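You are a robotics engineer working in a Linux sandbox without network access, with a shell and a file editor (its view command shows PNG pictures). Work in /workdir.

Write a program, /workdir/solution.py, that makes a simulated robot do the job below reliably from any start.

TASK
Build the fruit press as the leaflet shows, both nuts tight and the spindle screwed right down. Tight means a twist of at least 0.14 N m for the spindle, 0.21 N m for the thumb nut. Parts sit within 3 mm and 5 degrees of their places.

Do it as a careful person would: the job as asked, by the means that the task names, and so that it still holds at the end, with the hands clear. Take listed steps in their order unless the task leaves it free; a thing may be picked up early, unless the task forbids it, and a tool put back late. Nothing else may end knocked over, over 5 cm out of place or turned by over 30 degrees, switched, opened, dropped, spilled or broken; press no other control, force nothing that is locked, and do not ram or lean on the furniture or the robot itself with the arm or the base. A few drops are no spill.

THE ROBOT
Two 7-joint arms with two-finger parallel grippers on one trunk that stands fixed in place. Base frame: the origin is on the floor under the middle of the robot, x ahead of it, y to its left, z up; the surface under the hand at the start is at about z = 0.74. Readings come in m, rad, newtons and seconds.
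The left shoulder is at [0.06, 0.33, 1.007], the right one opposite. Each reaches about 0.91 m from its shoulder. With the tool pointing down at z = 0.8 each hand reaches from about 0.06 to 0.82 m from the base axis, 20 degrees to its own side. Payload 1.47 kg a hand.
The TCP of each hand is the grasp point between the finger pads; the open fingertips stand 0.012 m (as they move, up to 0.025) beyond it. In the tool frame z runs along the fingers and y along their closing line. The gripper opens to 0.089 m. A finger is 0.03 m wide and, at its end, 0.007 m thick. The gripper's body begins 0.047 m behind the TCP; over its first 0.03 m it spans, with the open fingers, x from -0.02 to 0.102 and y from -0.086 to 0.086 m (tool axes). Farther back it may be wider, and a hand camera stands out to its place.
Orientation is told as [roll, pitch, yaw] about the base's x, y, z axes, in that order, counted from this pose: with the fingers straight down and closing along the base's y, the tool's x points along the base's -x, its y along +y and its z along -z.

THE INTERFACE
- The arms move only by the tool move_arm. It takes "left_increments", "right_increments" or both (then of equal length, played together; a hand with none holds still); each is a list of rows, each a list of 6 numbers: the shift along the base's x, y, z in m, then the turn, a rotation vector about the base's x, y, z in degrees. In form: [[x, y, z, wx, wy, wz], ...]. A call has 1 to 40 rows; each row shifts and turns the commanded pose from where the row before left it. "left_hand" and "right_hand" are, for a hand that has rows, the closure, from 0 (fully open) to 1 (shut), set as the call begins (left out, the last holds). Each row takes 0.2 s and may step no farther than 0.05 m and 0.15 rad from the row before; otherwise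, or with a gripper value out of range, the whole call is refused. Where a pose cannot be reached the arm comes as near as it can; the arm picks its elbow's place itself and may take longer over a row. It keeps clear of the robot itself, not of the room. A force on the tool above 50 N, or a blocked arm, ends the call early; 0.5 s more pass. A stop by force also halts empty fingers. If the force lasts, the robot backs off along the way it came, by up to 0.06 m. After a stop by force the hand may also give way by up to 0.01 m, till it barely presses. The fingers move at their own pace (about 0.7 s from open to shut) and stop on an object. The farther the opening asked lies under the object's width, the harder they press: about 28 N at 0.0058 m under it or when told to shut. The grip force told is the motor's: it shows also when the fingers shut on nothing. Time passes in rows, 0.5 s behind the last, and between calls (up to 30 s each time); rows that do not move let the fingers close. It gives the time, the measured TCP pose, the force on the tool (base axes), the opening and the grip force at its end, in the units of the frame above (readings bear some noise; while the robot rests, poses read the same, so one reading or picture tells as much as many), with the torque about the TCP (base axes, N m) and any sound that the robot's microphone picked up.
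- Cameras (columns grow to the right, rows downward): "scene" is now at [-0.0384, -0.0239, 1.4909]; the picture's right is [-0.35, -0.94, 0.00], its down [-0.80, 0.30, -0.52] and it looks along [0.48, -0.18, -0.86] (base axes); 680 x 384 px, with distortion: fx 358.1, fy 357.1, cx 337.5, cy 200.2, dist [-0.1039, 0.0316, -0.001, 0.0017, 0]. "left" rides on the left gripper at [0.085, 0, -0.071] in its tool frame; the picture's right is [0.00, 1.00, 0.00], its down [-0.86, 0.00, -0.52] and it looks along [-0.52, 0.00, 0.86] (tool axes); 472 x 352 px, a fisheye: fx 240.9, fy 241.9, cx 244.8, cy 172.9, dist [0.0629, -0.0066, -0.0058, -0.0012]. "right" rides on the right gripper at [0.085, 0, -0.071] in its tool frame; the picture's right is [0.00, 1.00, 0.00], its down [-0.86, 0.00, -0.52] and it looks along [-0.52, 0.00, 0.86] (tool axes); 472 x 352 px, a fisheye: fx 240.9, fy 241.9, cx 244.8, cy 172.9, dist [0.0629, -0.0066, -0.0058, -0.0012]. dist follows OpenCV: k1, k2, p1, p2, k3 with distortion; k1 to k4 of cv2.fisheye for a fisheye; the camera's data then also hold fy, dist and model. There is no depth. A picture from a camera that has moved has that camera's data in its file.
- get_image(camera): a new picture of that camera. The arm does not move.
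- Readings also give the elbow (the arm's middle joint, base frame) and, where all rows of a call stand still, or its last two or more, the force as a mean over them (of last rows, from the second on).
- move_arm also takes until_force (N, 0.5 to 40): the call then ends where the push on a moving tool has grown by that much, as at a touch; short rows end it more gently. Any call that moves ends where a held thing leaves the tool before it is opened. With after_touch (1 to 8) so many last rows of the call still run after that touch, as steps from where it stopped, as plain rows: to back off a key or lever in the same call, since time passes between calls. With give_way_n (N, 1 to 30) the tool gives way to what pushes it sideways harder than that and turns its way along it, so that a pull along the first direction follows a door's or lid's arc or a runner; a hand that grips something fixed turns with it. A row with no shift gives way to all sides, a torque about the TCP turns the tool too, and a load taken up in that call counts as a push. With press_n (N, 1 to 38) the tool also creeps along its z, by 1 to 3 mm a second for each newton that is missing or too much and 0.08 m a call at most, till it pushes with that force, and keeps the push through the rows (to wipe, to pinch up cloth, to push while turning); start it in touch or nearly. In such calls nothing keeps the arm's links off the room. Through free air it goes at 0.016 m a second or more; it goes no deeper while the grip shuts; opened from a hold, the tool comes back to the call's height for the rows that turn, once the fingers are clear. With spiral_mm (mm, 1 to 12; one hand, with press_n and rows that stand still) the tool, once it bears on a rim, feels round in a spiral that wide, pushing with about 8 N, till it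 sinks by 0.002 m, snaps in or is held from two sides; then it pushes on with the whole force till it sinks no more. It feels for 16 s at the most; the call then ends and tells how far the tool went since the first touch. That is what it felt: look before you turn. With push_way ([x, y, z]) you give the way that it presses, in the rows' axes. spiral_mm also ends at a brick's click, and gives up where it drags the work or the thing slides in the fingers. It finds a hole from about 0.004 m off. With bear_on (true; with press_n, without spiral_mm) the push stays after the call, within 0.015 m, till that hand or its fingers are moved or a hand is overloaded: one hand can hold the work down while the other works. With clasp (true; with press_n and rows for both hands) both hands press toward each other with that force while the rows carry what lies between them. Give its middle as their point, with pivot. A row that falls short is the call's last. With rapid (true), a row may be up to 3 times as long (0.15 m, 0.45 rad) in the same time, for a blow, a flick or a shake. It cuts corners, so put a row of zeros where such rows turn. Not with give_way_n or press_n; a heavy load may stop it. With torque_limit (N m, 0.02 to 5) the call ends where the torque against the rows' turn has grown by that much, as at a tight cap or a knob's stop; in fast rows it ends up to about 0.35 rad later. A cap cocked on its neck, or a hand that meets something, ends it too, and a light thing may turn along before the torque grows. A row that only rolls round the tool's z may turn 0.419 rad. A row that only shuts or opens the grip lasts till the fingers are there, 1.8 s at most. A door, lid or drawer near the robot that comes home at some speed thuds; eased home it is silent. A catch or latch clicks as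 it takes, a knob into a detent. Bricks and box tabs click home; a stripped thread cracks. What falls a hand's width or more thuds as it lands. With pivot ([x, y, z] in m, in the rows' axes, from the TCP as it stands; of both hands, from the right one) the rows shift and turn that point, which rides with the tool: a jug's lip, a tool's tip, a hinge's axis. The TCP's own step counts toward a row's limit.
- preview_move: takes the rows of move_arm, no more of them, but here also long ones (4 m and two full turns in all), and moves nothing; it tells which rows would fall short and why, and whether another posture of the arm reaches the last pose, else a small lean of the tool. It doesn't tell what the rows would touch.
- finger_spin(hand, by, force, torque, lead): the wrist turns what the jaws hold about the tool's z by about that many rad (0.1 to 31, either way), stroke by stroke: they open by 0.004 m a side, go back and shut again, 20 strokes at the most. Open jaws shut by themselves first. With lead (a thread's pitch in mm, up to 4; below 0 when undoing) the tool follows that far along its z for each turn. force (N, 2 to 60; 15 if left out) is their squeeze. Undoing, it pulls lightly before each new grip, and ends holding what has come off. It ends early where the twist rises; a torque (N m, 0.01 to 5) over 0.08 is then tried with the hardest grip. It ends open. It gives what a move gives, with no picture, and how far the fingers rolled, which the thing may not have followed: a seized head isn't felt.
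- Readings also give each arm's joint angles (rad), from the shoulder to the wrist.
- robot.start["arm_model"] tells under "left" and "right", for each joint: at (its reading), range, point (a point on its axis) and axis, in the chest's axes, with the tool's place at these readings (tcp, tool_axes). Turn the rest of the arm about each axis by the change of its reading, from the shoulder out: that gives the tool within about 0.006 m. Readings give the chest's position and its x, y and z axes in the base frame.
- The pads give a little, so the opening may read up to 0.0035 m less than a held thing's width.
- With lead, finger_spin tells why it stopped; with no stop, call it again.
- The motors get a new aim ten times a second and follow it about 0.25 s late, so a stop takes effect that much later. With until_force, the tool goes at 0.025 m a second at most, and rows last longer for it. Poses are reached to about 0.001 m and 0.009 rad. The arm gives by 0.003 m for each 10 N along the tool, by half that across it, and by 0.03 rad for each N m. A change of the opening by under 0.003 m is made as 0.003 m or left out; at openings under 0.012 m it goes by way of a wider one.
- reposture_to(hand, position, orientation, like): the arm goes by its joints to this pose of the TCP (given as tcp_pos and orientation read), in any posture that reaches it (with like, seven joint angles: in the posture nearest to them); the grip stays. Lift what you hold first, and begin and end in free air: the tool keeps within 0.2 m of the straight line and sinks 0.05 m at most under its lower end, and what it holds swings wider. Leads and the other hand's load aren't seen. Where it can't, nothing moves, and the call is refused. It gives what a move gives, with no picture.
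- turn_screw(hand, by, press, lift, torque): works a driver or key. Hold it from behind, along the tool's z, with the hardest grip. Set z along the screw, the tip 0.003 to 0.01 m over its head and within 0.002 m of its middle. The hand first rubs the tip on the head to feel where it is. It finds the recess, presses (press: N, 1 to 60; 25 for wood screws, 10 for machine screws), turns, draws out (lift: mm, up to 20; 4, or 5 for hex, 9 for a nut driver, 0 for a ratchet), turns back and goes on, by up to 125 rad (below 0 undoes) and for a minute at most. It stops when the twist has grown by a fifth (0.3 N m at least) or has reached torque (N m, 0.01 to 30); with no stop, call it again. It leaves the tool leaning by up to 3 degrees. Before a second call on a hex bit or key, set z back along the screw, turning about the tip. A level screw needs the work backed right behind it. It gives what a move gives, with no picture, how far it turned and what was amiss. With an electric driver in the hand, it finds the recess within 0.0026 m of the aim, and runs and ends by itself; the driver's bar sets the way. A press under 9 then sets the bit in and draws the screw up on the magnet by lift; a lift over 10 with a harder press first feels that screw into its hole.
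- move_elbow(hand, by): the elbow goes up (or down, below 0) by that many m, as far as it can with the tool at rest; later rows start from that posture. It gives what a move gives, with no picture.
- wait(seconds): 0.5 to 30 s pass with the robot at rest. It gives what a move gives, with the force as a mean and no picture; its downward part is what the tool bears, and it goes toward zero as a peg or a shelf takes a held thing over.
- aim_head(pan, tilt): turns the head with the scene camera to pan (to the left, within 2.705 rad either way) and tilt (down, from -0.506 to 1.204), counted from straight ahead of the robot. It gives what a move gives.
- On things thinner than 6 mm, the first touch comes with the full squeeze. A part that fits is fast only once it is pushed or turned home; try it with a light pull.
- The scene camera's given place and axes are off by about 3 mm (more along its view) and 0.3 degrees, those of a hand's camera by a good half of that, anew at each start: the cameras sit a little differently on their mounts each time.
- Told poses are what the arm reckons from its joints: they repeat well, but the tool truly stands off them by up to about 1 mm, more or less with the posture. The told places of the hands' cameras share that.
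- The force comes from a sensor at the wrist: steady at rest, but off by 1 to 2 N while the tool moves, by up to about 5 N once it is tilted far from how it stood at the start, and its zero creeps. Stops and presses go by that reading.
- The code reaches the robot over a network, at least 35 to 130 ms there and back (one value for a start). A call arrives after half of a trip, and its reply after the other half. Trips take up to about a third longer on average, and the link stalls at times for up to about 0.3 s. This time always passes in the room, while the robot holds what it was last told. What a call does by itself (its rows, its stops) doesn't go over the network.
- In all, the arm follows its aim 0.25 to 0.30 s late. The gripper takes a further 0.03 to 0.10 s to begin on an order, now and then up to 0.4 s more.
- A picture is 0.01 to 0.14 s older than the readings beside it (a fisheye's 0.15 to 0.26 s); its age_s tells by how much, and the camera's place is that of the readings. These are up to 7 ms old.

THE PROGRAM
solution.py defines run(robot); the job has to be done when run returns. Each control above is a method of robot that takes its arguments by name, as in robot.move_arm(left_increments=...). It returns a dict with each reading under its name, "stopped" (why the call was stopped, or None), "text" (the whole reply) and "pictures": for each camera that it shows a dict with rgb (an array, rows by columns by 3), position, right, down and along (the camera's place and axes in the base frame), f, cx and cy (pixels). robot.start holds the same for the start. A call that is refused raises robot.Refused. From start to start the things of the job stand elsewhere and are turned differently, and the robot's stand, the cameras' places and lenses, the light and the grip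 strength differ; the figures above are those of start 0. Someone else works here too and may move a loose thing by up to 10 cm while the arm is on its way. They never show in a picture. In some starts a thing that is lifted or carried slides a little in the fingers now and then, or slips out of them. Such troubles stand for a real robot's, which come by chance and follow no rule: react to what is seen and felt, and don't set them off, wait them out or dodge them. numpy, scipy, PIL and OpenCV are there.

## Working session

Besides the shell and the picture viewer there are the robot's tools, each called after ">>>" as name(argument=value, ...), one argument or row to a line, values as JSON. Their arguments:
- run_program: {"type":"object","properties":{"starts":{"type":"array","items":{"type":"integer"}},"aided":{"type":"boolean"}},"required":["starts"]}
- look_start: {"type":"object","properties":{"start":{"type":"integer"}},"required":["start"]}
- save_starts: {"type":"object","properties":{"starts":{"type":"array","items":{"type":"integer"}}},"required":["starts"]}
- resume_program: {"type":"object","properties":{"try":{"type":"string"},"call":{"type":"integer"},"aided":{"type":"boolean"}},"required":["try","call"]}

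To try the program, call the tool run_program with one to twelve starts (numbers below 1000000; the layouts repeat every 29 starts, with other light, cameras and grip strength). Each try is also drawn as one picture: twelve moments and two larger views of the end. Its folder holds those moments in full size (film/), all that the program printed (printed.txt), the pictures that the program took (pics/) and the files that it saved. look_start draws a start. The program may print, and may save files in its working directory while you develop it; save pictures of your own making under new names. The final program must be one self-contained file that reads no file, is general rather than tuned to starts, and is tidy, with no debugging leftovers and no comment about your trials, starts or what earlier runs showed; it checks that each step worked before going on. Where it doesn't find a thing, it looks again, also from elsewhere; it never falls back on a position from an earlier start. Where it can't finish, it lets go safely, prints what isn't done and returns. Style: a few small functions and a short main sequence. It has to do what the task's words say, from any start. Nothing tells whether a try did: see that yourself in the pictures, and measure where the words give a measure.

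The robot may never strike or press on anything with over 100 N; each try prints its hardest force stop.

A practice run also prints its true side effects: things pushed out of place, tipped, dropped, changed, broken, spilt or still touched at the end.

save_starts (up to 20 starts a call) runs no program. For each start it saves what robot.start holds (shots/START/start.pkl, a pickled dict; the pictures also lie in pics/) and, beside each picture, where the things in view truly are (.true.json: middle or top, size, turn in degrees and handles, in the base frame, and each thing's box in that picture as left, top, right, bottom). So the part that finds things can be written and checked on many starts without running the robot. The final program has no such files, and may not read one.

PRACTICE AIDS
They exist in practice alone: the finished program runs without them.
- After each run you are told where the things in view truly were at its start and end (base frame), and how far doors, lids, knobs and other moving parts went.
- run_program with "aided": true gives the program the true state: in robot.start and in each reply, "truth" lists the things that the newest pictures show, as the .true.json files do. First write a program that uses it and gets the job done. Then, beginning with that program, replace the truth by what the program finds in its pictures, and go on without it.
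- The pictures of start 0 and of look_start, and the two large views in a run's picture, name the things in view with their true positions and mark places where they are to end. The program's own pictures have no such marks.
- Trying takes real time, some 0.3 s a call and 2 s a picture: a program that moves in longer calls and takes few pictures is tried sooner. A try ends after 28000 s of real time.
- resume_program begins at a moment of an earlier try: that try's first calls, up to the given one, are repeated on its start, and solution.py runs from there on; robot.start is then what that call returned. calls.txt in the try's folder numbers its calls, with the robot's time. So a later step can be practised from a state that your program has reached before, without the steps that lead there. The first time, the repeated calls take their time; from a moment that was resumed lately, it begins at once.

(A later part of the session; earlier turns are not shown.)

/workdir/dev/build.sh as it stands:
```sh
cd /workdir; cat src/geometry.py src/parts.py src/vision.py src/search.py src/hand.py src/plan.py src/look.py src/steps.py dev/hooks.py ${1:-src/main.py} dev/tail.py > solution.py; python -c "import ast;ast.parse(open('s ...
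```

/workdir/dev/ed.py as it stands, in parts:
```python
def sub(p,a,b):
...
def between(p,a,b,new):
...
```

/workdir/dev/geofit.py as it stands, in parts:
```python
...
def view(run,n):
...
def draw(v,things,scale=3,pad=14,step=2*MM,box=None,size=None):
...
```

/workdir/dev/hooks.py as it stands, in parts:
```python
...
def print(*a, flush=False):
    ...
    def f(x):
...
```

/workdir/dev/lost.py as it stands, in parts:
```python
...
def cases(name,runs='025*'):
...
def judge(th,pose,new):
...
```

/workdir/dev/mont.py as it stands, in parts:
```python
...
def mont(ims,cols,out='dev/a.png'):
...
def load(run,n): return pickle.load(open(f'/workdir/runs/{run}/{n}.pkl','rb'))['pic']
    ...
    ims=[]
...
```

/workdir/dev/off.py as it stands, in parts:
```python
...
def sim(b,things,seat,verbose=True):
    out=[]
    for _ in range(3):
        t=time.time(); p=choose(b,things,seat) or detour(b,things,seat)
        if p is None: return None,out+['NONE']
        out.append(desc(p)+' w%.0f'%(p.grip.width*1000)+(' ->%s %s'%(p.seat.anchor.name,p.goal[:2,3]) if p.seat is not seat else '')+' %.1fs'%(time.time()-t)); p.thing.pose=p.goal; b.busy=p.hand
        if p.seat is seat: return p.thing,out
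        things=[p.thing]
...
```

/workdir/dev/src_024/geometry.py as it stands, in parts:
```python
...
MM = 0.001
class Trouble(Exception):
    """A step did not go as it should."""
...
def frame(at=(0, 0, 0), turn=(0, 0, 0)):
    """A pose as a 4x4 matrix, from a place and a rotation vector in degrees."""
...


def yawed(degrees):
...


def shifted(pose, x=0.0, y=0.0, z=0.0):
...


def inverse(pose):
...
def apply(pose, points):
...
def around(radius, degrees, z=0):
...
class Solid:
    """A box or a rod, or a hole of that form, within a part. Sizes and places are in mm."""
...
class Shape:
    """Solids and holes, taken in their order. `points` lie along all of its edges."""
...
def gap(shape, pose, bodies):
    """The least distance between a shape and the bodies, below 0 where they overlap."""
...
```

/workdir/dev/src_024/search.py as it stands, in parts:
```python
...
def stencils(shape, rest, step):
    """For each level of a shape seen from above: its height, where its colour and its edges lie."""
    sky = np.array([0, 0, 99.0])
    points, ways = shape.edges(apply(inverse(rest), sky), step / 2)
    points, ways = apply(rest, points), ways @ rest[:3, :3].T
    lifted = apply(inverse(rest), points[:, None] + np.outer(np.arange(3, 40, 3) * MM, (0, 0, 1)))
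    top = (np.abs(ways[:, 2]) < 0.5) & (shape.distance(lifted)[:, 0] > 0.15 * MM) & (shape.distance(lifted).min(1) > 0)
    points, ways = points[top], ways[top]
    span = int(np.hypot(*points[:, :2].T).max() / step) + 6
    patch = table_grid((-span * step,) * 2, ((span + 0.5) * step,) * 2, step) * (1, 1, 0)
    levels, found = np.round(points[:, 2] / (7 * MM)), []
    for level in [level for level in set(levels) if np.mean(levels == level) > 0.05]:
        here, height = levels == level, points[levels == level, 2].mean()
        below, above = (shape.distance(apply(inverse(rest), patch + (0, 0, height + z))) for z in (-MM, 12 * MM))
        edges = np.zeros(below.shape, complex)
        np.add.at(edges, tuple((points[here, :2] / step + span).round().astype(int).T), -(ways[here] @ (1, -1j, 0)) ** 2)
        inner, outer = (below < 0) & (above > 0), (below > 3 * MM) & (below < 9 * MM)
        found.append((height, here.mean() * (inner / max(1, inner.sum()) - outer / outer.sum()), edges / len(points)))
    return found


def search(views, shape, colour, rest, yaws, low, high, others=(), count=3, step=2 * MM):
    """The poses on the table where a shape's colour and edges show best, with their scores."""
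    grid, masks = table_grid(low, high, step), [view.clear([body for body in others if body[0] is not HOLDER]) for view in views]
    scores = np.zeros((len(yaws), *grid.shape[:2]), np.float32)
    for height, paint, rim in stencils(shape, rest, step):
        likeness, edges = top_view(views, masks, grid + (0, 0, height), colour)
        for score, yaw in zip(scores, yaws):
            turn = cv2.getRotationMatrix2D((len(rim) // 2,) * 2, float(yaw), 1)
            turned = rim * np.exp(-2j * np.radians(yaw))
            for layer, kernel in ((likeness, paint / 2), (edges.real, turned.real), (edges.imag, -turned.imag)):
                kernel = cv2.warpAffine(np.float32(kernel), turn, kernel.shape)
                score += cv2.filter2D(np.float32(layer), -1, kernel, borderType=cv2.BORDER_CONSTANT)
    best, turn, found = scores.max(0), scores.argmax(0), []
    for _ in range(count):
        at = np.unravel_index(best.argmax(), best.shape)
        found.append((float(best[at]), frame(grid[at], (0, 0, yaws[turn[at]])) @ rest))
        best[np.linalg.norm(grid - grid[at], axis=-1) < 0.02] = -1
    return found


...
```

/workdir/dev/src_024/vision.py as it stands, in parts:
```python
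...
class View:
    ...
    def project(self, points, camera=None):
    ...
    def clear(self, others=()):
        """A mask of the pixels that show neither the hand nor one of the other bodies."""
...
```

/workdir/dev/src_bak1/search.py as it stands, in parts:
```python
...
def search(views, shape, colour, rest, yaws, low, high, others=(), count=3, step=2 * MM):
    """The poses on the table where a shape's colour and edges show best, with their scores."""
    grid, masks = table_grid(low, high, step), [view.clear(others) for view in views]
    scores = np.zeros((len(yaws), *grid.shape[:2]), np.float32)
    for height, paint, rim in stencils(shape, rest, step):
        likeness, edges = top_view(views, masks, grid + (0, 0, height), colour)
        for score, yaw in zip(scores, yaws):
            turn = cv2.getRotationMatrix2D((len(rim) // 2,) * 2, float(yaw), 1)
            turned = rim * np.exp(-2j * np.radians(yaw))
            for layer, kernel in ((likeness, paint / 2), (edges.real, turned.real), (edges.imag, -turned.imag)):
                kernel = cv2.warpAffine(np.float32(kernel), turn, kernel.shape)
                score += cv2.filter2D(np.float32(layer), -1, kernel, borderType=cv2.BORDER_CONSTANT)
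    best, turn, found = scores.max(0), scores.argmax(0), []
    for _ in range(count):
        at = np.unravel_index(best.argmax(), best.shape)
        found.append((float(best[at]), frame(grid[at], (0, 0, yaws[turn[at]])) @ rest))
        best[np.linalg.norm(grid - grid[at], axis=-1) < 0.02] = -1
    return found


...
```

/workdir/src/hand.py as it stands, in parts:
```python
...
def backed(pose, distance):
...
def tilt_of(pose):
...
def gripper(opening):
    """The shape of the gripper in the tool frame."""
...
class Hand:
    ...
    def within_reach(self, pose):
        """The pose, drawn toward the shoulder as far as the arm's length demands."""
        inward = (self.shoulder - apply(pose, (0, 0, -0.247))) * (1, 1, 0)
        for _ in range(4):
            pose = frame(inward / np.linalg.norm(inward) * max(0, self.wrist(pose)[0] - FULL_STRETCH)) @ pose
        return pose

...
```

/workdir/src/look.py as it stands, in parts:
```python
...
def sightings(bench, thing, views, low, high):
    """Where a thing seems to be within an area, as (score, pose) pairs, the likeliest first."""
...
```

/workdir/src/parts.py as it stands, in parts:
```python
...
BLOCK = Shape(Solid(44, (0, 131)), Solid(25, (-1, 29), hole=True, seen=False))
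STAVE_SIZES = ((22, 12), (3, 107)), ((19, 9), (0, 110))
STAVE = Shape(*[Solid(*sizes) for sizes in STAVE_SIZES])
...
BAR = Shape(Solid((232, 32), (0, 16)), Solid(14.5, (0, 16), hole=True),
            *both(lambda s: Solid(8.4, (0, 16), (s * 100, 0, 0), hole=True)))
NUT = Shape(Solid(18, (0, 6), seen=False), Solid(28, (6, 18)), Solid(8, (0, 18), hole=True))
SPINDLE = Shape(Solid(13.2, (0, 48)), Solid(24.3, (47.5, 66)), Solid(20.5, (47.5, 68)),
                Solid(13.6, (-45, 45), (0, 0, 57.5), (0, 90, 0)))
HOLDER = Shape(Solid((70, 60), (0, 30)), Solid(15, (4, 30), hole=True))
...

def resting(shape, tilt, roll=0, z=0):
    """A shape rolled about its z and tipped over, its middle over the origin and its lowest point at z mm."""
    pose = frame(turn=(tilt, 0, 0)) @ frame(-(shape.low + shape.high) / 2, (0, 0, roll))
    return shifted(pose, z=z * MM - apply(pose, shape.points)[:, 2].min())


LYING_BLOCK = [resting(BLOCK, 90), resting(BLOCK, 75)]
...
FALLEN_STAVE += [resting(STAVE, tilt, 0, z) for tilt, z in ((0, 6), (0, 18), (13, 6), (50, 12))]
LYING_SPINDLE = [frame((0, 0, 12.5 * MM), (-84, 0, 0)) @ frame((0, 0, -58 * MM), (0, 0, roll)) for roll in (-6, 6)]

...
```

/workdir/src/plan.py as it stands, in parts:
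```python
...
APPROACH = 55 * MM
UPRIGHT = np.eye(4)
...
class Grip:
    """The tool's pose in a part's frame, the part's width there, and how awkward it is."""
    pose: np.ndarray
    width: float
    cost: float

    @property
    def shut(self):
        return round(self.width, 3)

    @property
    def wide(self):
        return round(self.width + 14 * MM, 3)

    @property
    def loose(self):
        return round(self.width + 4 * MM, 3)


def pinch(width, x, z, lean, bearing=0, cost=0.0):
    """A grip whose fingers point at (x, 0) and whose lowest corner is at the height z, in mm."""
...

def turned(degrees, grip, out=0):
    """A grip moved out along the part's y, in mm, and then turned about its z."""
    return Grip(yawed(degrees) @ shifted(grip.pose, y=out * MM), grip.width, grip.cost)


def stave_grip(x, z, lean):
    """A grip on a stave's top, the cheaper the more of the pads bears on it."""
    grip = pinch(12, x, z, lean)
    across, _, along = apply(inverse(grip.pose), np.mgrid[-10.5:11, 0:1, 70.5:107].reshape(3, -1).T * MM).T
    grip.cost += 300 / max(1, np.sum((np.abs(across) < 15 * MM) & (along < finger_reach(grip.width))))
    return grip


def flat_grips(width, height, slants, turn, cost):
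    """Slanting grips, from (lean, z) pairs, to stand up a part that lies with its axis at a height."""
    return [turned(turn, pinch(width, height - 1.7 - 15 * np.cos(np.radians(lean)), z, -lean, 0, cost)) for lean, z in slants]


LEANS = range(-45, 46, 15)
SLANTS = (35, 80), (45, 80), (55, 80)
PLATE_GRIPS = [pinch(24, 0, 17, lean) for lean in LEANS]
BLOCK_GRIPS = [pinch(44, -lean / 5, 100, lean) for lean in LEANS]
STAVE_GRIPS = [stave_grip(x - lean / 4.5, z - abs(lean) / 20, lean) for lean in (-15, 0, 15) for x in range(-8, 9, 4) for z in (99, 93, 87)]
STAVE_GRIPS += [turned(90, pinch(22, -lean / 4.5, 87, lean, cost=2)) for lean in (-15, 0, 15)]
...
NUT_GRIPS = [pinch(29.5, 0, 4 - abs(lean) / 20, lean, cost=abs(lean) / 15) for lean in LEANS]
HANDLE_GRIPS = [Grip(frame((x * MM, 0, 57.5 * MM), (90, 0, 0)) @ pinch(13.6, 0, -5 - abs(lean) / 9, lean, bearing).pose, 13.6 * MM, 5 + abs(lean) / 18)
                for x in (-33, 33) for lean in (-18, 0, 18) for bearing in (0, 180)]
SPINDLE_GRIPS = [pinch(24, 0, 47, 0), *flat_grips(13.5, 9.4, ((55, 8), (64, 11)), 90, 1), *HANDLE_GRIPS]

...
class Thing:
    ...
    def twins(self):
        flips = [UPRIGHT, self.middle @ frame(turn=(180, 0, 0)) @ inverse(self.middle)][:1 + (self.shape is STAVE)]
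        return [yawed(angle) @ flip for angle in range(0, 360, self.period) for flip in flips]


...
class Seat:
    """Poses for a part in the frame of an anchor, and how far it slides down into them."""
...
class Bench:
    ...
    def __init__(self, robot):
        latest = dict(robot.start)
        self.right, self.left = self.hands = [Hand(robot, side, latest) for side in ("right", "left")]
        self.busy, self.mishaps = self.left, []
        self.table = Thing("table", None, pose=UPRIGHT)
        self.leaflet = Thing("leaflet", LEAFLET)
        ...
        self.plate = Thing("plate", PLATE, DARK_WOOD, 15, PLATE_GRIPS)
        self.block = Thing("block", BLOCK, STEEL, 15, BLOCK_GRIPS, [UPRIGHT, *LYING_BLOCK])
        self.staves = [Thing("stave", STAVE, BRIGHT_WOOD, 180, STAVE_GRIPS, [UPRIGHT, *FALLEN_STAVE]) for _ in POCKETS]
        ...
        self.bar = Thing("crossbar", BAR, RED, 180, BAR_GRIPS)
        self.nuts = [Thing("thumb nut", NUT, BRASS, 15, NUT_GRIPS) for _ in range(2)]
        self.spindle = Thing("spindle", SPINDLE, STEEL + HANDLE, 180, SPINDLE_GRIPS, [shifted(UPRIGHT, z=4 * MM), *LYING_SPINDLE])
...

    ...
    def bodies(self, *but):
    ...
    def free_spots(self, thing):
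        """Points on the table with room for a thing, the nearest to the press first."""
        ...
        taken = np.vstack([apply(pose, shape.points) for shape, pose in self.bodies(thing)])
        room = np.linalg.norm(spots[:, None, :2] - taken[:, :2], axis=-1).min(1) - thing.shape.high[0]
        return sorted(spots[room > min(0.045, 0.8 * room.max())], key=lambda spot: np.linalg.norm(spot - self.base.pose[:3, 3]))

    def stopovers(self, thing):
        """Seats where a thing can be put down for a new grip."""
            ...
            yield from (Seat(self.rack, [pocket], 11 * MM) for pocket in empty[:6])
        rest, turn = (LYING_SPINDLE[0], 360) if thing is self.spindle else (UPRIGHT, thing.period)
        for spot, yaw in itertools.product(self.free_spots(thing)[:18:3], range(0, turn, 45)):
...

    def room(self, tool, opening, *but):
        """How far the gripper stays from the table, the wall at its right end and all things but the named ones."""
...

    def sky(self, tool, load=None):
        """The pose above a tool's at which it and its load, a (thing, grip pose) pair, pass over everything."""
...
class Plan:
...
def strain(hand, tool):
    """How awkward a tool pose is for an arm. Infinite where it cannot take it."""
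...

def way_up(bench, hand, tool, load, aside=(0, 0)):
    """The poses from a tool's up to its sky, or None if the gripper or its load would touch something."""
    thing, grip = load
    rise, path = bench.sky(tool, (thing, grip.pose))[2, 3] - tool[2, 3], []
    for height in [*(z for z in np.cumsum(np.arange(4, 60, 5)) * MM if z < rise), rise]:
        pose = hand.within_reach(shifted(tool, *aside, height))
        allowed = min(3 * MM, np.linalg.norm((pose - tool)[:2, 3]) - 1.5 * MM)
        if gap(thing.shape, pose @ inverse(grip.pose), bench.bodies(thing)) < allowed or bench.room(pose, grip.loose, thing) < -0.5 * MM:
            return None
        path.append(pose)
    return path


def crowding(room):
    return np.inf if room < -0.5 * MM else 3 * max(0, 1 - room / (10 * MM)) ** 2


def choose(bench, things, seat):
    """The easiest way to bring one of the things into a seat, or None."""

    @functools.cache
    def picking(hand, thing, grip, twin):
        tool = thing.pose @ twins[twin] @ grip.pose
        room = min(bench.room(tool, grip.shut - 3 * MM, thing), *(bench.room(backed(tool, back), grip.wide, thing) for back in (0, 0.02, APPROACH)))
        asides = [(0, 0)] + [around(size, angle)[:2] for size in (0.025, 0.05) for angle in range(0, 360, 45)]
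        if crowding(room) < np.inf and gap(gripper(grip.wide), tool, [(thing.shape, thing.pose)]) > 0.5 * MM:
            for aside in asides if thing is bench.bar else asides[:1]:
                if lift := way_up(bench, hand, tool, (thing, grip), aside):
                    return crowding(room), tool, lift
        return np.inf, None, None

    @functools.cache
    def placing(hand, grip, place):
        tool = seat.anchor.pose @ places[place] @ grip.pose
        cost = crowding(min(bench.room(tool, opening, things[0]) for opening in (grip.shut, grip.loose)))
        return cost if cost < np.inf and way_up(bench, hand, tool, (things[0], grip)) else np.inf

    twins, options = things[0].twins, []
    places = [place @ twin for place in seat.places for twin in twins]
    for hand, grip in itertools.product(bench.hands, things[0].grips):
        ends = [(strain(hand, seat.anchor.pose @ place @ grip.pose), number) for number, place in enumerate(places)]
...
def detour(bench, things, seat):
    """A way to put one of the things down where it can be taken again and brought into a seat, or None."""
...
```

```bash
cd /workdir; cat > /tmp/t4.py <<'E'
import sys; sys.path.insert(0,'/workdir/dev')
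from lost import *
O={**pickle.load(open('/tmp/lost0.pkl','rb')),**pickle.load(open('/tmp/lost1.pkl','rb'))}
for tag,b,th,V,s,new in cases('stave'):
    rows=[]
    for k,score,match,pose,guess,g,low in O[tag]:
        d,a,t=judge(th,pose,new); rows.append((min(score,1)+match,k,score,match,d,a,t,g,low))
    rows.sort(key=lambda r:-r[0])
    out=[]
    for t in new:
        if np.linalg.norm((t['centre']-s['near'])[:2])>0.19: continue
        good=[r for r in rows if r[6] is t and r[4]<4 and r[5]<5]
        out.append('t%d z%d:'%(t['tilt'],t['centre'][2]*1000-740)+('r%d %.2f+%.2f g%.0f'%(good[0][1],good[0][2],good[0][3],good[0][7]*1000) if good else 'MISS'))
    bad=[r for r in rows if not(r[4]<4 and r[5]<5) and r[7]>-0.004]
    bad.sort(key=lambda r:-r[3])
    print(tag[5:],' | '.join(out),' || bad','r%d %.2f+%.2f d%.0f a%.0f'%bad[0][1:6] if bad else '')
E
python /tmp/t4.py
```

```text
21:2 t0 z61:r9 1.13+0.66 g-1  || bad r1 0.34+0.60 d164 a87
21:3 t103 z23:r2 1.02+0.78 g1  || bad r2 0.69+0.58 d16 a0
21:4 t51 z56:MISS | t103 z23:r6 1.00+0.73 g0 | t12 z61:r9 1.07+0.58 g-3  || bad r2 0.69+0.56 d16 a0
21:5 t51 z56:MISS | t103 z23:r6 0.98+0.74 g1 | t0 z75:r10 1.20+0.59 g2 | t12 z61:r11 0.85+0.59 g-1  || bad r2 0.65+0.57 d15 a0
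21:6 t51 z56:MISS | t103 z23:r6 0.99+0.66 g0 | t91 z25:r3 1.17+0.66 g-2 | t12 z61:r11 0.88+0.64 g-2  || bad r7 0.49+0.49 d21 a1
21:7 t0 z61:r9 1.00+0.59 g-2 | t50 z56:MISS | t103 z23:r6 1.00+0.75 g1 | t91 z25:r3 1.14+0.63 g-1 | t12 z61:r11 0.88+0.60 g-2  || bad r4 0.69+0.54 d13 a0
21:8 t50 z56:MISS | t0 z75:r10 1.22+0.60 g2 | t12 z61:MISS  || bad r1 0.82+0.63 d25 a4
22:2 t99 z24:r2 1.01+0.77 g-1  || bad r6 0.76+0.57 d16 a0
22:3 t90 z26:r3 1.13+0.73 g2 | t11 z61:r9 0.91+0.78 g-1 | t98 z24:r2 1.01+0.69 g-2  || bad r11 0.75+0.57 d17 a4
22:4 t90 z26:r3 1.14+0.70 g0 | t90 z6:r1 1.07+0.73 g2 | t11 z61:r11 0.77+0.68 g-2 | t98 z24:r2 0.99+0.67 g-2  || bad r11 0.69+0.57 d20 a2
22:5 t90 z26:r3 1.14+0.71 g1 | t90 z6:r1 1.10+0.69 g2 | t11 z61:r11 0.75+0.69 g-2 | t98 z24:r6 1.00+0.65 g-2 | t90 z6:r1 1.07+0.74 g18  || bad r2 1.00+0.67 d4 a0
23:2 t0 z61:r9 0.98+0.70 g-2  || bad r1 0.48+0.45 d132 a90
23:3 t11 z61:r11 0.82+0.69 g-2 | t107 z21:r5 0.85+0.74 g1  || bad r1 0.48+0.52 d19 a8
23:5 t11 z61:r0 0.88+0.76 g-2 | t107 z21:r5 0.83+0.82 g0 | t0 z61:r9 0.96+0.67 g-2  || bad r5 0.43+0.64 d17 a2
23:6 t11 z61:r9 0.72+0.76 g-2 | t107 z21:r5 0.80+0.74 g0 | t0 z75:r10 1.03+0.65 g1  || bad r1 0.49+0.50 d21 a0
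23:7 t11 z61:r11 0.70+0.75 g-2 | t90 z6:r1 1.17+0.70 g20  || bad r0 0.69+0.67 d5 a2
23:8 t11 z61:MISS | t90 z6:r3 1.04+0.72 g20 | t107 z21:r5 0.68+0.79 g-0 | t90 z6:r7 0.65+0.78 g20  || bad r1 1.25+0.80 d4 a0
24:2 t0 z61:r9 0.96+0.69 g-2  || bad r9 0.48+0.52 d196 a4
24:3 t90 z11:r2 1.20+0.72 g8  || bad r1 0.70+0.47 d6 a0
24:4 t0 z75:r10 1.12+0.60 g2 | t90 z11:r1 0.80+0.53 g7  || bad r2 1.22+0.64 d5 a0
24:5 t90 z11:r2 1.22+0.70 g7 | t90 z11:r4 1.02+0.72 g10  || bad r7 0.58+0.54 d6 a5
24:6 t11 z61:r9 0.91+0.75 g-2 | t12 z61:r11 0.83+0.63 g-2 | t90 z11:r2 1.20+0.73 g8 | t53 z54:MISS  || bad r4 0.82+0.74 d5 a3
25:2 t0 z61:r9 1.10+0.57 g-1  || bad r11 0.32+0.27 d122 a13
25:3 t90 z26:r3 1.04+0.67 g-1 | t11 z61:r11 0.83+0.61 g-2  || bad r3 0.73+0.59 d13 a1
25:4 t90 z26:r3 1.00+0.69 g-1 | t0 z61:r0 1.01+0.58 g-1 | t11 z61:r9 1.03+0.52 g-7  || bad r5 0.55+0.64 d18 a1
25:5 t90 z26:r3 1.06+0.66 g0 | t0 z75:r10 1.20+0.54 g2 | t11 z61:r9 0.98+0.47 g-6  || bad r7 0.69+0.72 d4 a1
25:7 t13 z62:MISS | t90 z26:r3 0.99+0.70 g-0 | t20 z63:MISS | t11 z61:r11 0.86+0.59 g-2  || bad r5 0.81+0.75 d4 a1
25:8 t13 z62:MISS | t90 z26:r3 1.05+0.77 g-0 | t90 z6:r3 1.01+0.70 g20 | t11 z61:r11 0.80+0.67 g-2  || bad r5 0.77+0.82 d5 a0
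26:2 t0 z61:r9 0.96+0.65 g-2  || bad r1 0.35+0.64 d107 a89
26:3 t0 z61:r9 0.97+0.65 g-1  || bad r1 0.36+0.64 d129 a90
26:4 t0 z61:r9 0.94+0.65 g-2  || bad r2 0.49+0.57 d117 a87
26:5 t103 z18:r1 1.09+0.68 g-0  || bad r1 0.69+0.56 d10 a2
26:6 t103 z18:r1 1.04+0.71 g-0 | t0 z61:r9 1.00+0.67 g-1  || bad r2 0.47+0.52 d72 a13
26:7 t103 z18:r1 1.00+0.77 g1 | t49 z54:MISS | t12 z61:r0 0.97+0.64 g-3  || bad r1 0.60+0.61 d23 a1
26:8 t103 z18:r1 1.00+0.77 g-0 | t90 z26:r3 0.97+0.72 g-1 | t49 z54:MISS | t12 z61:r0 0.98+0.57 g-6  || bad r3 0.74+0.55 d15 a1
27:2 t102 z18:r1 1.01+0.78 g1  || bad r1 0.60+0.57 d23 a1
27:3 t102 z18:r1 1.01+0.80 g2 | t0 z61:r9 0.96+0.69 g-1  || bad r1 0.60+0.60 d23 a1
27:4 t102 z18:r1 0.85+0.80 g0 | t78 z18:r5 0.98+0.70 g-1  || bad r8 0.43+0.52 d118 a6
27:5 t105 z19:r5 0.99+0.72 g1 | t102 z18:r1 0.99+0.77 g1 | t78 z18:r1 0.92+0.77 g-1  || bad r1 1.01+0.63 d2 a5
27:6 t105 z19:r5 0.99+0.72 g2 | t102 z18:r1 0.95+0.81 g1 | t78 z18:r3 1.06+0.78 g-1 | t0 z61:r9 1.01+0.71 g-1  || bad r11 0.87+0.49 d16 a17
27:7 t110 z24:r3 0.95+0.70 g0 | t105 z19:r7 0.73+0.75 g1 | t102 z18:MISS | t78 z18:r3 1.12+0.76 g-1  || bad r1 0.99+0.71 d2 a10
27:8 t105 z19:r5 1.03+0.81 g2 | t0 z61:r9 1.03+0.73 g-1  || bad r4 0.82+0.67 d19 a10
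28:2 t0 z61:r9 1.06+0.69 g-2  || bad r1 0.39+0.63 d79 a90
28:3 t16 z63:MISS  || bad r5 0.31+0.63 d165 a54
28:4 t0 z61:r0 1.03+0.72 g-2 | t16 z63:MISS  || bad r1 0.36+0.50 d228 a88
28:5 t48 z54:MISS | t12 z61:MISS | t16 z63:MISS  || bad r11 0.91+0.54 d19 a4
28:6 t48 z54:MISS | t0 z61:r0 1.03+0.72 g-2 | t12 z61:r11 0.87+0.64 g-1 | t16 z63:r9 0.99+0.79 g-1  || bad r4 0.40+0.39 d56 a40
28:7 t48 z54:MISS | t12 z61:r11 0.90+0.64 g-1 | t16 z63:r9 0.90+0.79 g-1 | t0 z61:r0 1.03+0.76 g-2  || bad r4 0.47+0.44 d59 a40
28:8 t49 z54:MISS | t12 z61:MISS | t16 z63:r9 0.94+0.72 g-1 | t69 z24:r5 0.88+0.71 g-0  || bad r9 0.60+0.53 d231 a47
3:2 t90 z6:r1 1.09+0.71 g-2  || bad r3 0.57+0.49 d22 a0
3:3 t81 z15:MISS | t90 z6:r1 0.80+0.59 g-3 | t82 z15:r3 0.98+0.50 g1  || bad r7 0.49+0.56 d4 a5
3:4 t82 z15:r1 1.11+0.60 g-0 | t11 z61:r11 0.79+0.67 g-2 | t90 z6:r1 0.79+0.60 g-1 | t53 z54:MISS | t12 z61:r0 0.92+0.65 g-4  || bad r7 0.47+0.57 d4 a6
3:5 t0 z61:r9 1.09+0.71 g-1 | t11 z61:MISS | t90 z6:r1 0.72+0.63 g-1 | t53 z54:MISS | t12 z61:MISS  || bad r7 0.43+0.58 d2 a5
3:6 t11 z76:MISS | t11 z61:r11 0.83+0.62 g-2 | t53 z54:MISS | t12 z61:MISS  || bad r7 0.41+0.56 d8 a9
7:2 t0 z61:r9 1.05+0.69 g-1  || bad r4 0.43+0.55 d160 a88
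7:3 t11 z61:r9 1.00+0.63 g-1 | t90 z26:r3 1.08+0.70 g-0 | t11 z61:r11 0.86+0.65 g-1  || bad r0 1.00+0.50 d15 a6
7:4 t11 z61:r11 0.81+0.56 g-1 | t90 z26:r5 0.94+0.77 g-1 | t90 z26:r3 0.85+0.69 g0 | t11 z61:MISS  || bad r11 0.97+0.51 d23 a1
7:5 t12 z61:r11 0.84+0.59 g-4 | t90 z26:r5 0.94+0.74 g-2 | t11 z61:r0 0.76+0.59 g-6 | t90 z26:r3 0.91+0.65 g-2 | t90 z31:r4 0.84+0.61 g-1  || bad r7 0.77+0.69 d2 a7
7:7 t12 z61:r9 1.00+0.62 g-5 | t90 z26:r3 1.17+0.70 g0 | t11 z61:r11 0.82+0.59 g-2 | t90 z26:r3 0.94+0.66 g-0 | t90 z31:r4 0.84+0.61 g-1 | t104 z18:r5 1.00+0.69 g2  || bad r11 0.91+0.42 d24 a1
7:8 t12 z61:MISS | t90 z26:r3 0.92+0.62 g1 | t99 z40:MISS | t11 z61:MISS | t13 z62:MISS | t11 z61:r11 0.87+0.65 g-1 | t90 z26:r3 1.00+0.56 g-0 | t90 z31:r4 0.77+0.63 g-1 | t101 z17:r3 1.16+0.63 g-2  || bad r8 0.56+0.50 d6 a12
```

```bash
cd /workdir; cat > /tmp/t5.py <<'E'
import sys; sys.path.insert(0,'/workdir/dev')
from lost import *
ims=[]
for name in sys.argv[1:]:
  for tag,b,th,V,s,new in cases(name):
    r=0.12+th.shape.radius; f=sightings(b,th,V,s['near']-r,s['near']+r); sc,pose=f[0]
    d=np.linalg.norm((pose[:3,3]-s['near'])[:2])*1000
    print(name,tag[5:],'%.2f d%.0f t%.0f'%(sc,d,180-tilt_of(pose)),end='; ')
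    if name=='nut':
        u,w=V[1].project(pose[:3,3]+(0,0,.01)); box=np.clip([u-24,w-24,u+24,w+24],0,[472,352,472,352]).astype(int)
        ims.append(draw(V[1],[],box=box,size=130,name='%s %.2f'%(tag[5:],sc)))
  print()
mont(ims,9)
E
python /tmp/t5.py nut crossbar block; grep -h " found " runs/024*/log.txt runs/023*/log.txt | awk '$1>28' | sed -E 's/.*found ([a-z ]+) (-?[0-9.]+)\+([0-9.]+) .*/\1;\2;\3/' | awk -F';' '{s=($2>1?1:$2)+$3; a[$1]=a[$1]" "sprintf("%.2f",s)} END{for(k in a) print k":"a[k]}' | while read l; do echo "${l%%:*}: $(echo ${l#*:} | tr ' ' '\n' | sort -n | head -14 | tr '\n' ' ')"; done
```

```text
crossbar: 1.71 1.72 1.74 1.74 1.74 1.77 1.79 1.79 1.79 1.80 1.80 1.81 1.81 1.83 
red hoop: 1.65 1.66 1.72 1.72 1.73 1.73 1.74 1.74 1.74 1.74 1.75 1.75 1.76 
spindle: 0.60 0.62 0.64 0.65 0.70 0.73 0.74 0.75 0.77 0.77 0.95 1.29 1.30 1.32 
block: 1.38 1.44 1.44 1.55 1.57 1.57 1.58 1.59 1.62 1.67 1.70 1.74 1.77 1.78 
plate: 1.45 1.46 1.46 1.46 1.46 1.48 1.51 1.52 1.52 1.52 1.54 1.56 1.57 1.61 
thumb nut: 1.75 1.77 1.81 1.81 1.82 1.82 1.82 1.83 1.83 1.85 1.86 1.87 1.90 1.91 
holder: 1.70 1.75 1.80 1.82 1.83 
stave: 0.78 0.81 0.85 0.93 0.95 1.00 1.04 1.06 1.07 1.11 1.14 1.15 1.16 1.23 
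black hoop: 1.44 1.52 1.57 1.57 1.60 1.60 1.62 1.63 1.64 1.64 1.66 1.66 1.66 1.68 
rack: 1.09 1.14 1.14 1.16 1.17 1.19 1.19 1.20 1.20 1.22 1.26 1.26 1.30 1.32 Traceback (most recent call last):
  File "/tmp/t5.py", line 6, in <module>
    r=0.12+th.shape.radius; f=sightings(b,th,V,s['near']-r,s['near']+r); sc,pose=f[0]
                              ~~~~~~~~~^^^^^^^^^^^^^^^^^^^^^^^^^^^^^^^^
  File "/workdir/src/look.py", line 96, in sightings
    log("found", thing.name, *(f"{s:.2f}+{m:.2f} {(p @ thing.middle)[:3, 3] * 1000} t{180 - tilt_of(p):.0f}" for _, p, s, m in found[:2]))
    ^^^
NameError: name 'log' is not defined. Did you mean: 'low'?
```

View /workdir/dev/a.png

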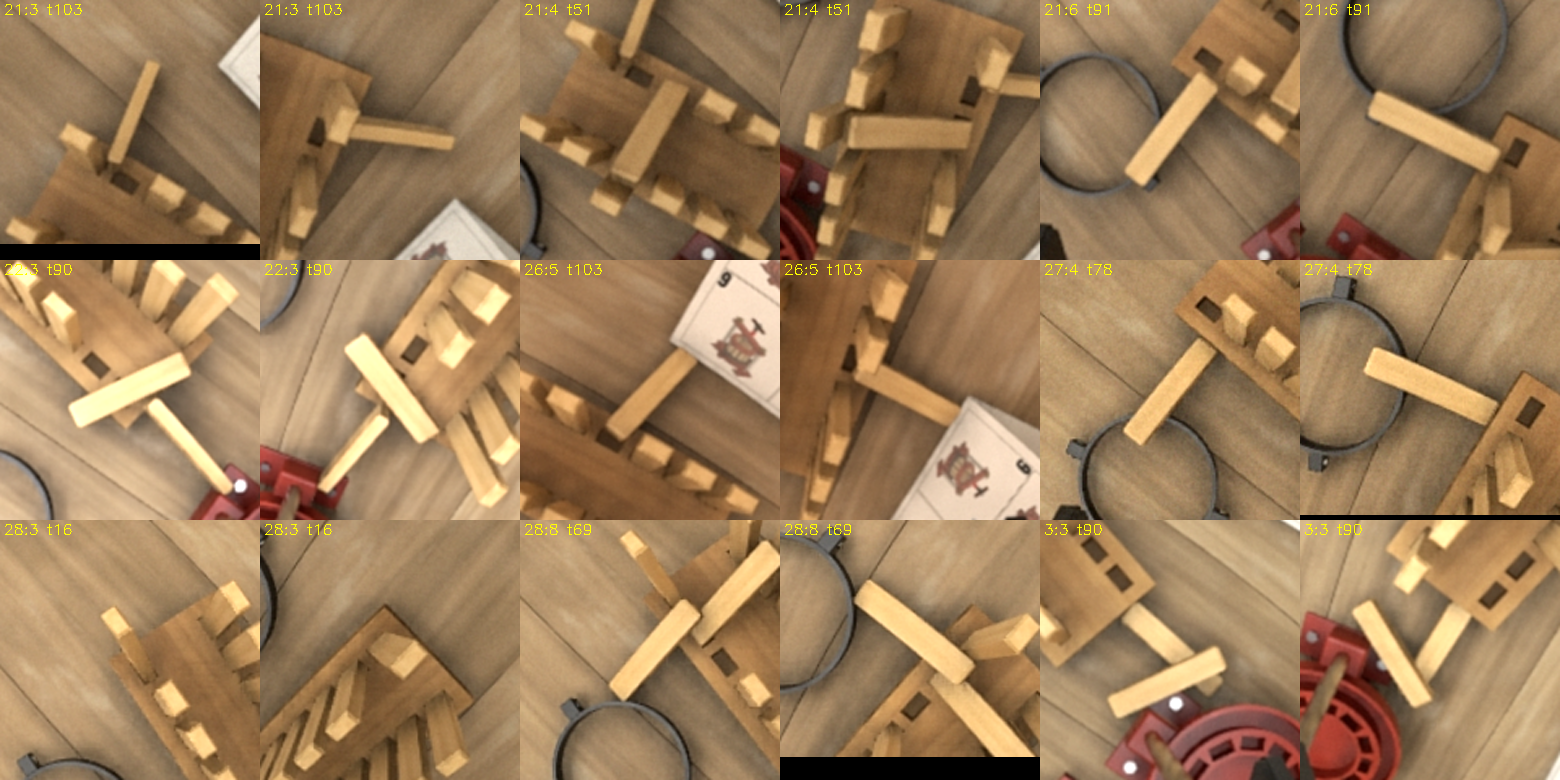

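```bash
cd /workdir; cat >> dev/common.py <<'E'
def log(*a): pass
E
python /tmp/t5.py nut crossbar block
```

```text
nut 21:9 1.78 d2 t0; nut 21:10 1.78 d128 t0; nut 22:9 1.82 d2 t0; nut 22:10 1.83 d55 t0; nut 23:9 1.62 d52 t0; nut 23:10 1.58 d84 t0; nut 24:9 1.63 d32 t0; nut 25:9 1.63 d99 t0; nut 25:10 1.76 d18 t0; nut 26:9 1.59 d36 t0; nut 26:10 1.52 d105 t0; nut 27:9 1.66 d50 t0; nut 27:10 1.66 d41 t0; nut 28:9 1.86 d10 t0; nut 28:10 1.81 d86 t0; nut 3:9 1.10 d151 t0; nut 7:9 1.78 d4 t0; nut 7:10 1.82 d85 t0; 
crossbar 24:11 0.75 d23 t0; crossbar 25:11 1.73 d47 t0; crossbar 26:11 1.76 d3 t0; crossbar 27:11 1.87 d7 t0; crossbar 28:11 1.87 d135 t0; crossbar 7:11 1.74 d31 t0; 
block 21:0 1.39 d31 t89; block 22:0 1.73 d17 t0; block 23:0 1.35 d218 t90; block 25:0 1.45 d42 t89; block 26:0 0.65 d204 t76; block 27:0 1.61 d29 t89; block 28:0 1.72 d20 t0; block 3:0 1.50 d163 t91; block 7:0 0.72 d181 t90; 
```

View /workdir/dev/a.png

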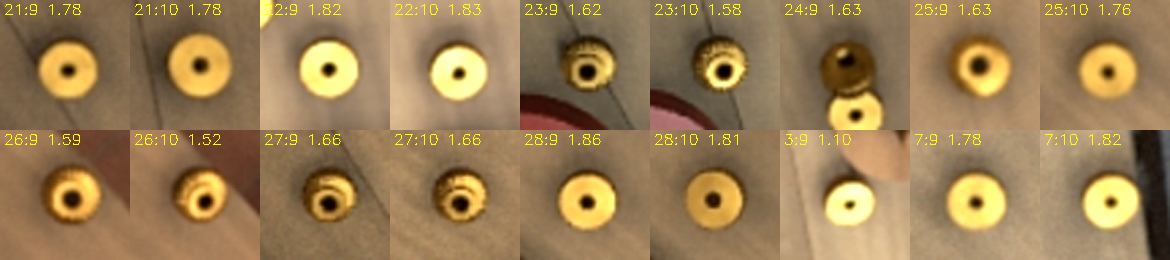

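```bash
cd /workdir; cat > /tmp/e.py <<'E'
import sys; sys.path.insert(0,'/workdir/dev')
from ed import *
P='plan.py'
between('parts.py','def resting','LYING_SPINDLE =','''def flipped(shape):
    """The turn that stands a shape on its head."""
    return frame((0, 0, shape.low[2] + shape.high[2]), (180, 0, 0))


def resting(shape, tilt, roll=0, z=0):
    """A shape rolled about its z and tipped over, its middle over the origin and its lowest point at z mm."""
    pose = frame(turn=(tilt, 0, 0)) @ frame(-(shape.low + shape.high) / 2, (0, 0, roll))
    return shifted(pose, z=z * MM - apply(pose, shape.points)[:, 2].min())


FALLEN_BLOCK = [resting(BLOCK, tilt) for tilt in (90, 75)]
FALLEN_NUT = [resting(NUT, tilt) for tilt in (180, 90, 50)]
FALLEN_STAVE = [resting(STAVE, tilt, roll, z) for tilt, z in ((90, 0), (90, 18), (77, 0), (66, 0)) for roll in (0, 90)]
FALLEN_STAVE += [resting(STAVE, tilt, 0, z) for tilt, z in ((0, 6), (0, 18), (13, 6), (50, 15))]
''')
sub('parts.py','STAVE_SIZES = (','SOCKET = Shape(Solid(25, (-0.5, 0)))\nSTAVE_SIZES = (')
sub('search.py','(np.abs(ways[:, 2]) < 0.5)','(np.abs(ways[:, 2]) < 0.7)')
sub('search.py','[view.clear([body for body in others if body[0] is not HOLDER]) for view in views]','[view.clear(others) for view in views]')

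between(P,'def turned','def stave_grip','''def regripped(turn, grip):
    return Grip(turn @ grip.pose, grip.width, grip.cost)


def turned(degrees, grip, out=0):
    """A grip moved out along the part's y, in mm, and then turned about its z."""
    return regripped(yawed(degrees) @ frame((0, out * MM, 0)), grip)


''')
sub(P,'"""Slanting grips, from (lean, z) pairs, to stand up a part that lies with its axis at a height."""','"""Grips, from (lean, z) pairs, on a part that lies with its axis at a height. Slanting ones can stand it up."""')
sub(P,'SLANTS = (35, 80), (45, 80), (55, 80)\n','SLANTS = [(35, 80), (45, 80), (55, 80), *itertools.product((70, 90), (10, 40, 70))]\n')
sub(P,'BLOCK_GRIPS = [pinch(44, -lean / 5, 100, lean) for lean in LEANS]\n','''BLOCK_GRIPS = [pinch(44, -lean / 5, 100, lean) for lean in LEANS] + flat_grips(44, 12, ((55, 95), (70, 50), (90, 50)), 0, 2)
BLOCK_GRIPS += [regripped(flipped(BLOCK), grip) for grip in BLOCK_GRIPS if tilt_of(grip.pose) > 40]
''')
sub(P,'for lean in LEANS]\nHANDLE_GRIPS','''for lean in LEANS]
NUT_GRIPS += [pinch(29.5, -1.5, 1.7, -45, cost=4), regripped(flipped(NUT), pinch(29.5, 8, 1.7, -45, cost=4))]
HANDLE_GRIPS''')
sub(P,'((55, 8), (64, 11)), 90, 1)','((55, 8), (64, 11), (84, 5)), 90, 1)')
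between(P,'        flips = [UPRIGHT','        return [yawed','        flips = [UPRIGHT, flipped(STAVE)] if self.shape is STAVE else [UPRIGHT]\n')
sub(P,'[UPRIGHT, *LYING_BLOCK]','[UPRIGHT, *FALLEN_BLOCK]')
sub(P,'BRASS, 15, NUT_GRIPS)','BRASS, 15, NUT_GRIPS, [UPRIGHT, *FALLEN_NUT])')
between(P,'        rest, turn = (LYING','    def room','''        rests = {STAVE: [UPRIGHT, *FALLEN_STAVE[:2]], BLOCK: [UPRIGHT, FALLEN_BLOCK[0]], SPINDLE: LYING_SPINDLE[:1],
                 NUT: [UPRIGHT, shifted(FALLEN_NUT[1], z=8 * MM)]}.get(thing.shape, [UPRIGHT])
        for rest, spot in itertools.product(rests, self.free_spots(thing)[:18:3]):
            for yaw in range(0, thing.period if rest is UPRIGHT or thing.shape is STAVE else 360, 45):
                yield Seat(self.table, [frame(spot, (0, 0, yaw)) @ rest], 0)

''')
sub(P,'.min(1) - thing.shape.high[0]','.min(1)')
sub(P,'        return sorted(spots[room > min(0.045, 0.8 * room.max())],','        return sorted(spots[room > min(0.035 + np.linalg.norm(thing.shape.high - thing.shape.low) / 2, 0.85 * room.max())],\n                     ')
between(P,'def way_up',None,'''def way_up(bench, hand, tool, load, aside=(0, 0)):
    """The poses from a tool's up to its sky, or None if the gripper or its load would touch something."""
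    thing, grip = load

    def room_for_load(pose):
        return gap(thing.shape, pose @ inverse(grip.pose), bench.bodies(thing))

    rise, slack, path = bench.sky(tool, (thing, grip.pose))[2, 3] - tool[2, 3], min(0, room_for_load(tool)) - 1.5 * MM, []
    for height in [*(z for z in np.cumsum(np.arange(4, 60, 5)) * MM if z < rise), rise]:
        pose = hand.within_reach(shifted(tool, *aside, height))
        if room_for_load(pose) < min(3 * MM, np.linalg.norm((pose - tool)[:2, 3]) + slack) or bench.room(pose, grip.loose, thing) < -0.5 * MM:
            return None
        path.append(pose)
    return path


def crowding(room):
    return np.inf if room < -0.5 * MM else 3 * max(0, 1 - room / (10 * MM)) ** 2


@functools.cache
def picking(bench, hand, thing, grip, twin):
    """How crowded a grip on a thing is, the tool's pose for it and the way up from there."""
    tool = thing.pose @ thing.twins[twin] @ grip.pose
    room = min(bench.room(tool, grip.shut - 3 * MM, thing), *(bench.room(backed(tool, back), grip.wide, thing) for back in (0, 0.02, APPROACH)))
    asides = [(0, 0)] + [around(size, angle)[:2] for size in (0.025, 0.05) for angle in range(0, 360, 45)]
    if crowding(room) < np.inf and gap(gripper(grip.wide), tool, [(thing.shape, thing.pose)]) > 0.5 * MM:
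        for aside in asides if thing.shape is BAR or tilt_of(thing.pose) < 170 else asides[:1]:
            if lift := way_up(bench, hand, tool, (thing, grip), aside):
                return crowding(room), tool, lift
    return np.inf, None, None


def choose(bench, things, seat):
    """The easiest way to bring one of the things straight into a seat, or None."""

    @functools.cache
    def placing(hand, grip, place):
        tool = seat.anchor.pose @ places[place] @ grip.pose
        cost = crowding(min(bench.room(tool, opening, things[0]) for opening in (grip.shut, grip.loose)))
        return cost if cost < np.inf and way_up(bench, hand, tool, (things[0], grip)) else np.inf

    twins, options = things[0].twins, []
    places = [place @ twin for place in seat.places for twin in twins]
    for hand, grip in itertools.product(bench.hands, things[0].grips):
        ends = [(strain(hand, seat.anchor.pose @ place @ grip.pose), number) for number, place in enumerate(places)]
        ends = [end for end in ends if end[0] < np.inf]
        for thing, twin in itertools.product(things, range(len(twins))) if ends else ():
            start = grip.cost + 0.8 * (hand is not bench.busy) + strain(hand, thing.pose @ twins[twin] @ grip.pose)
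            start += 0.6 * sum(bench.mishaps.count(choice) for choice in (hand, grip))
            start -= 6 * np.linalg.norm(thing.pose[:3, 3] - bench.right.shoulder)
            options += [(start + end, hand, grip, thing, twin, place) for end, place in ends if start < np.inf]
    least, best = np.inf, None
    for cost, hand, grip, thing, twin, place in sorted(options, key=lambda option: option[0]):
        if cost < least and cost + placing(hand, grip, place) < least:
            extra, tool, lift = picking(bench, hand, thing, grip, twin)
            if cost + placing(hand, grip, place) + extra < least:
                least, best = cost + placing(hand, grip, place) + extra, Plan(hand, thing, grip, tool, lift, seat, places[place])
    return best


def route(bench, things, seat, stops):
    """The first leg of a way into a seat on which a thing is put down and gripped anew so many times, or None."""
    if not stops:
        return choose(bench, things, seat)
    for stop in bench.stopovers(things[0]):
        if (plan := choose(bench, things, stop)) and route(bench, [dataclasses.replace(plan.thing, pose=plan.goal)], seat, stops - 1):
            return plan
    return None


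def next_leg(bench, things, seat):
    """The first leg of the way with the fewest stopovers."""
    picking.cache_clear()
    for stops in range(3):
        if plan := route(bench, things, seat, stops):
            return plan
    raise Trouble(f"there is no way to grip the {things[0].name}")
''')
sub(P,'''    @property
    def twins''','''    @functools.cached_property
    def twins''')
sub('/workdir/dev/off.py','p=choose(b,things,seat) or detour(b,things,seat)\n        if p is None: return None,out+[\'NONE\']','\n        try: p=next_leg(b,things,seat)\n        except Trouble: return None,out+[\'NONE %.0fs\'%(time.time()-t)]')
sub('/workdir/dev/off.py','range(3)','range(4)')
E
python /tmp/e.py; sh dev/build.sh; cd /tmp; export OMP_NUM_THREADS=1; (timeout 500 python /workdir/dev/off.py spindle 024_start16 024_start14 024_start12 024_start9 025_start21 025_start22 025_start23 > o1 & timeout 500 python /workdir/dev/off.py spindle 025_start24 025_start25 025_start26 025_start27 025_start28 025_start3 025_start7 > o2; wait); cat o1 o2 | cut -c1-200
```

```text
024_start16
   spindle  r x-33 z58 lean0 c6.0 tw-138/10 st0.34 w14 ->table [ 0.61 -0.46] 2.5s || r x0 z11 lean-64 c3.0 tw88/-81 st0.45 w14 0.9s
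024_start14
   stave 0 NONE 4s
   stave 60 r x-0 z80 lean-35 c5.6 tw-30/-84 st0.58 w22 ->table [ 0.73 -0.54] 4.1s || r x0 z99 lean0 c1.7 tw18/-49 st0.63 w12 0.6s
   stave 330 l x-4 z87 lean0 c0.7 tw-72/-58 st0.55 w12 ->rack [0.68 0.04] 1.4s || r x-5 z92 lean-15 c1.6 tw71/52 st0.63 w12 1.0s
   stave 300 r x-3 z80 lean-35 c5.6 tw76/26 st0.61 w12 ->table [ 0.73 -0.54] 3.4s || r x0 z99 lean0 c1.7 tw18/20 st0.63 w12 0.4s
   stave 240 r x0 z87 lean-15 c2.1 tw-31/-76 st0.63 w22 ->table [ 0.73 -0.54] 3.6s || r x0 z99 lean0 c1.7 tw18/-41 st0.63 w12 0.7s
   spindle  r x0 z47 lean0 c0.0 tw-66/5 st0.39 w24 0.1s
024_start12
   spindle  r x33 z58 lean0 c5.0 tw-56/54 st0.24 w14 ->table [ 0.49 -0.42] 3.3s || r x0 z11 lean-64 c3.0 tw136/-79 st0.26 w14 0.8s
024_start9
   spindle  r x-33 z58 lean0 c6.0 tw-118/47 st0.17 w14 ->table [ 0.49 -0.37] 4.6s || r x0 z11 lean-64 c3.0 tw127/-82 st0.26 w14 0.8s
025_start21
   spindle  r x-0 z8 lean-55 c2.5 tw49/77 st0.28 w14 0.4s
025_start22
   stave 300 l x-4 z87 lean0 c0.7 tw-87/-71 st0.60 w12 ->rack [0.61 0.02] 1.5s || r x0 z99 lean0 c1.7 tw48/23 st0.59 w12 0.6s
   stave 240 l x-4 z87 lean0 c0.7 tw-81/-71 st0.61 w12 ->rack [0.61 0.02] 1.5s || r x0 z99 lean0 c1.7 tw48/-38 st0.59 w12 1.2s
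   spindle  r x33 z58 lean0 c6.0 tw2/15 st0.35 w14 ->table [ 0.64 -0.49] 2.3s || r x0 z11 lean-64 c3.0 tw91/-6 st0.48 w14 0.8s
025_start23
   spindle  r x0 z47 lean0 c0.0 tw-47/3 st0.16 w24 0.1s
025_start24
   spindle  r x-0 z8 lean-55 c2.5 tw-25/-59 st0.42 w14 0.6s
025_start25
   spindle  r x0 z47 lean0 c0.0 tw-70/-4 st0.17 w24 0.1s
025_start26
   spindle  r x33 z58 lean0 c6.0 tw-60/76 st0.25 w14 ->table [ 0.5  -0.52] 4.0s || r x0 z11 lean-64 c3.0 tw153/-81 st0.29 w14 0.9s
025_start27
   spindle  r x0 z47 lean0 c0.0 tw-48/-9 st0.21 w24 0.1s
025_start28
   spindle  r x-33 z58 lean0 c6.0 tw38/5 st0.23 w14 ->table [ 0.57 -0.41] 2.1s || r x0 z11 lean-64 c3.0 tw83/-86 st0.41 w14 0.8s
025_start3
   stave 300 r x-1 z86 lean-15 c0.9 tw33/40 st0.60 w12 ->rack [0.55 0.05] 1.3s || r x0 z99 lean0 c1.7 tw37/17 st0.55 w12 0.5s
   stave 240 l x4 z87 lean0 c0.7 tw-83/-75 st0.55 w12 ->rack [0.55 0.05] 2.8s || r x0 z99 lean0 c1.7 tw37/-45 st0.55 w12 1.5s
   spindle  r x0 z47 lean0 c0.0 tw76/1 st0.24 w24 0.1s
025_start7
   spindle  r x-0 z8 lean-55 c2.5 tw8/77 st0.42 w14 0.4s
```

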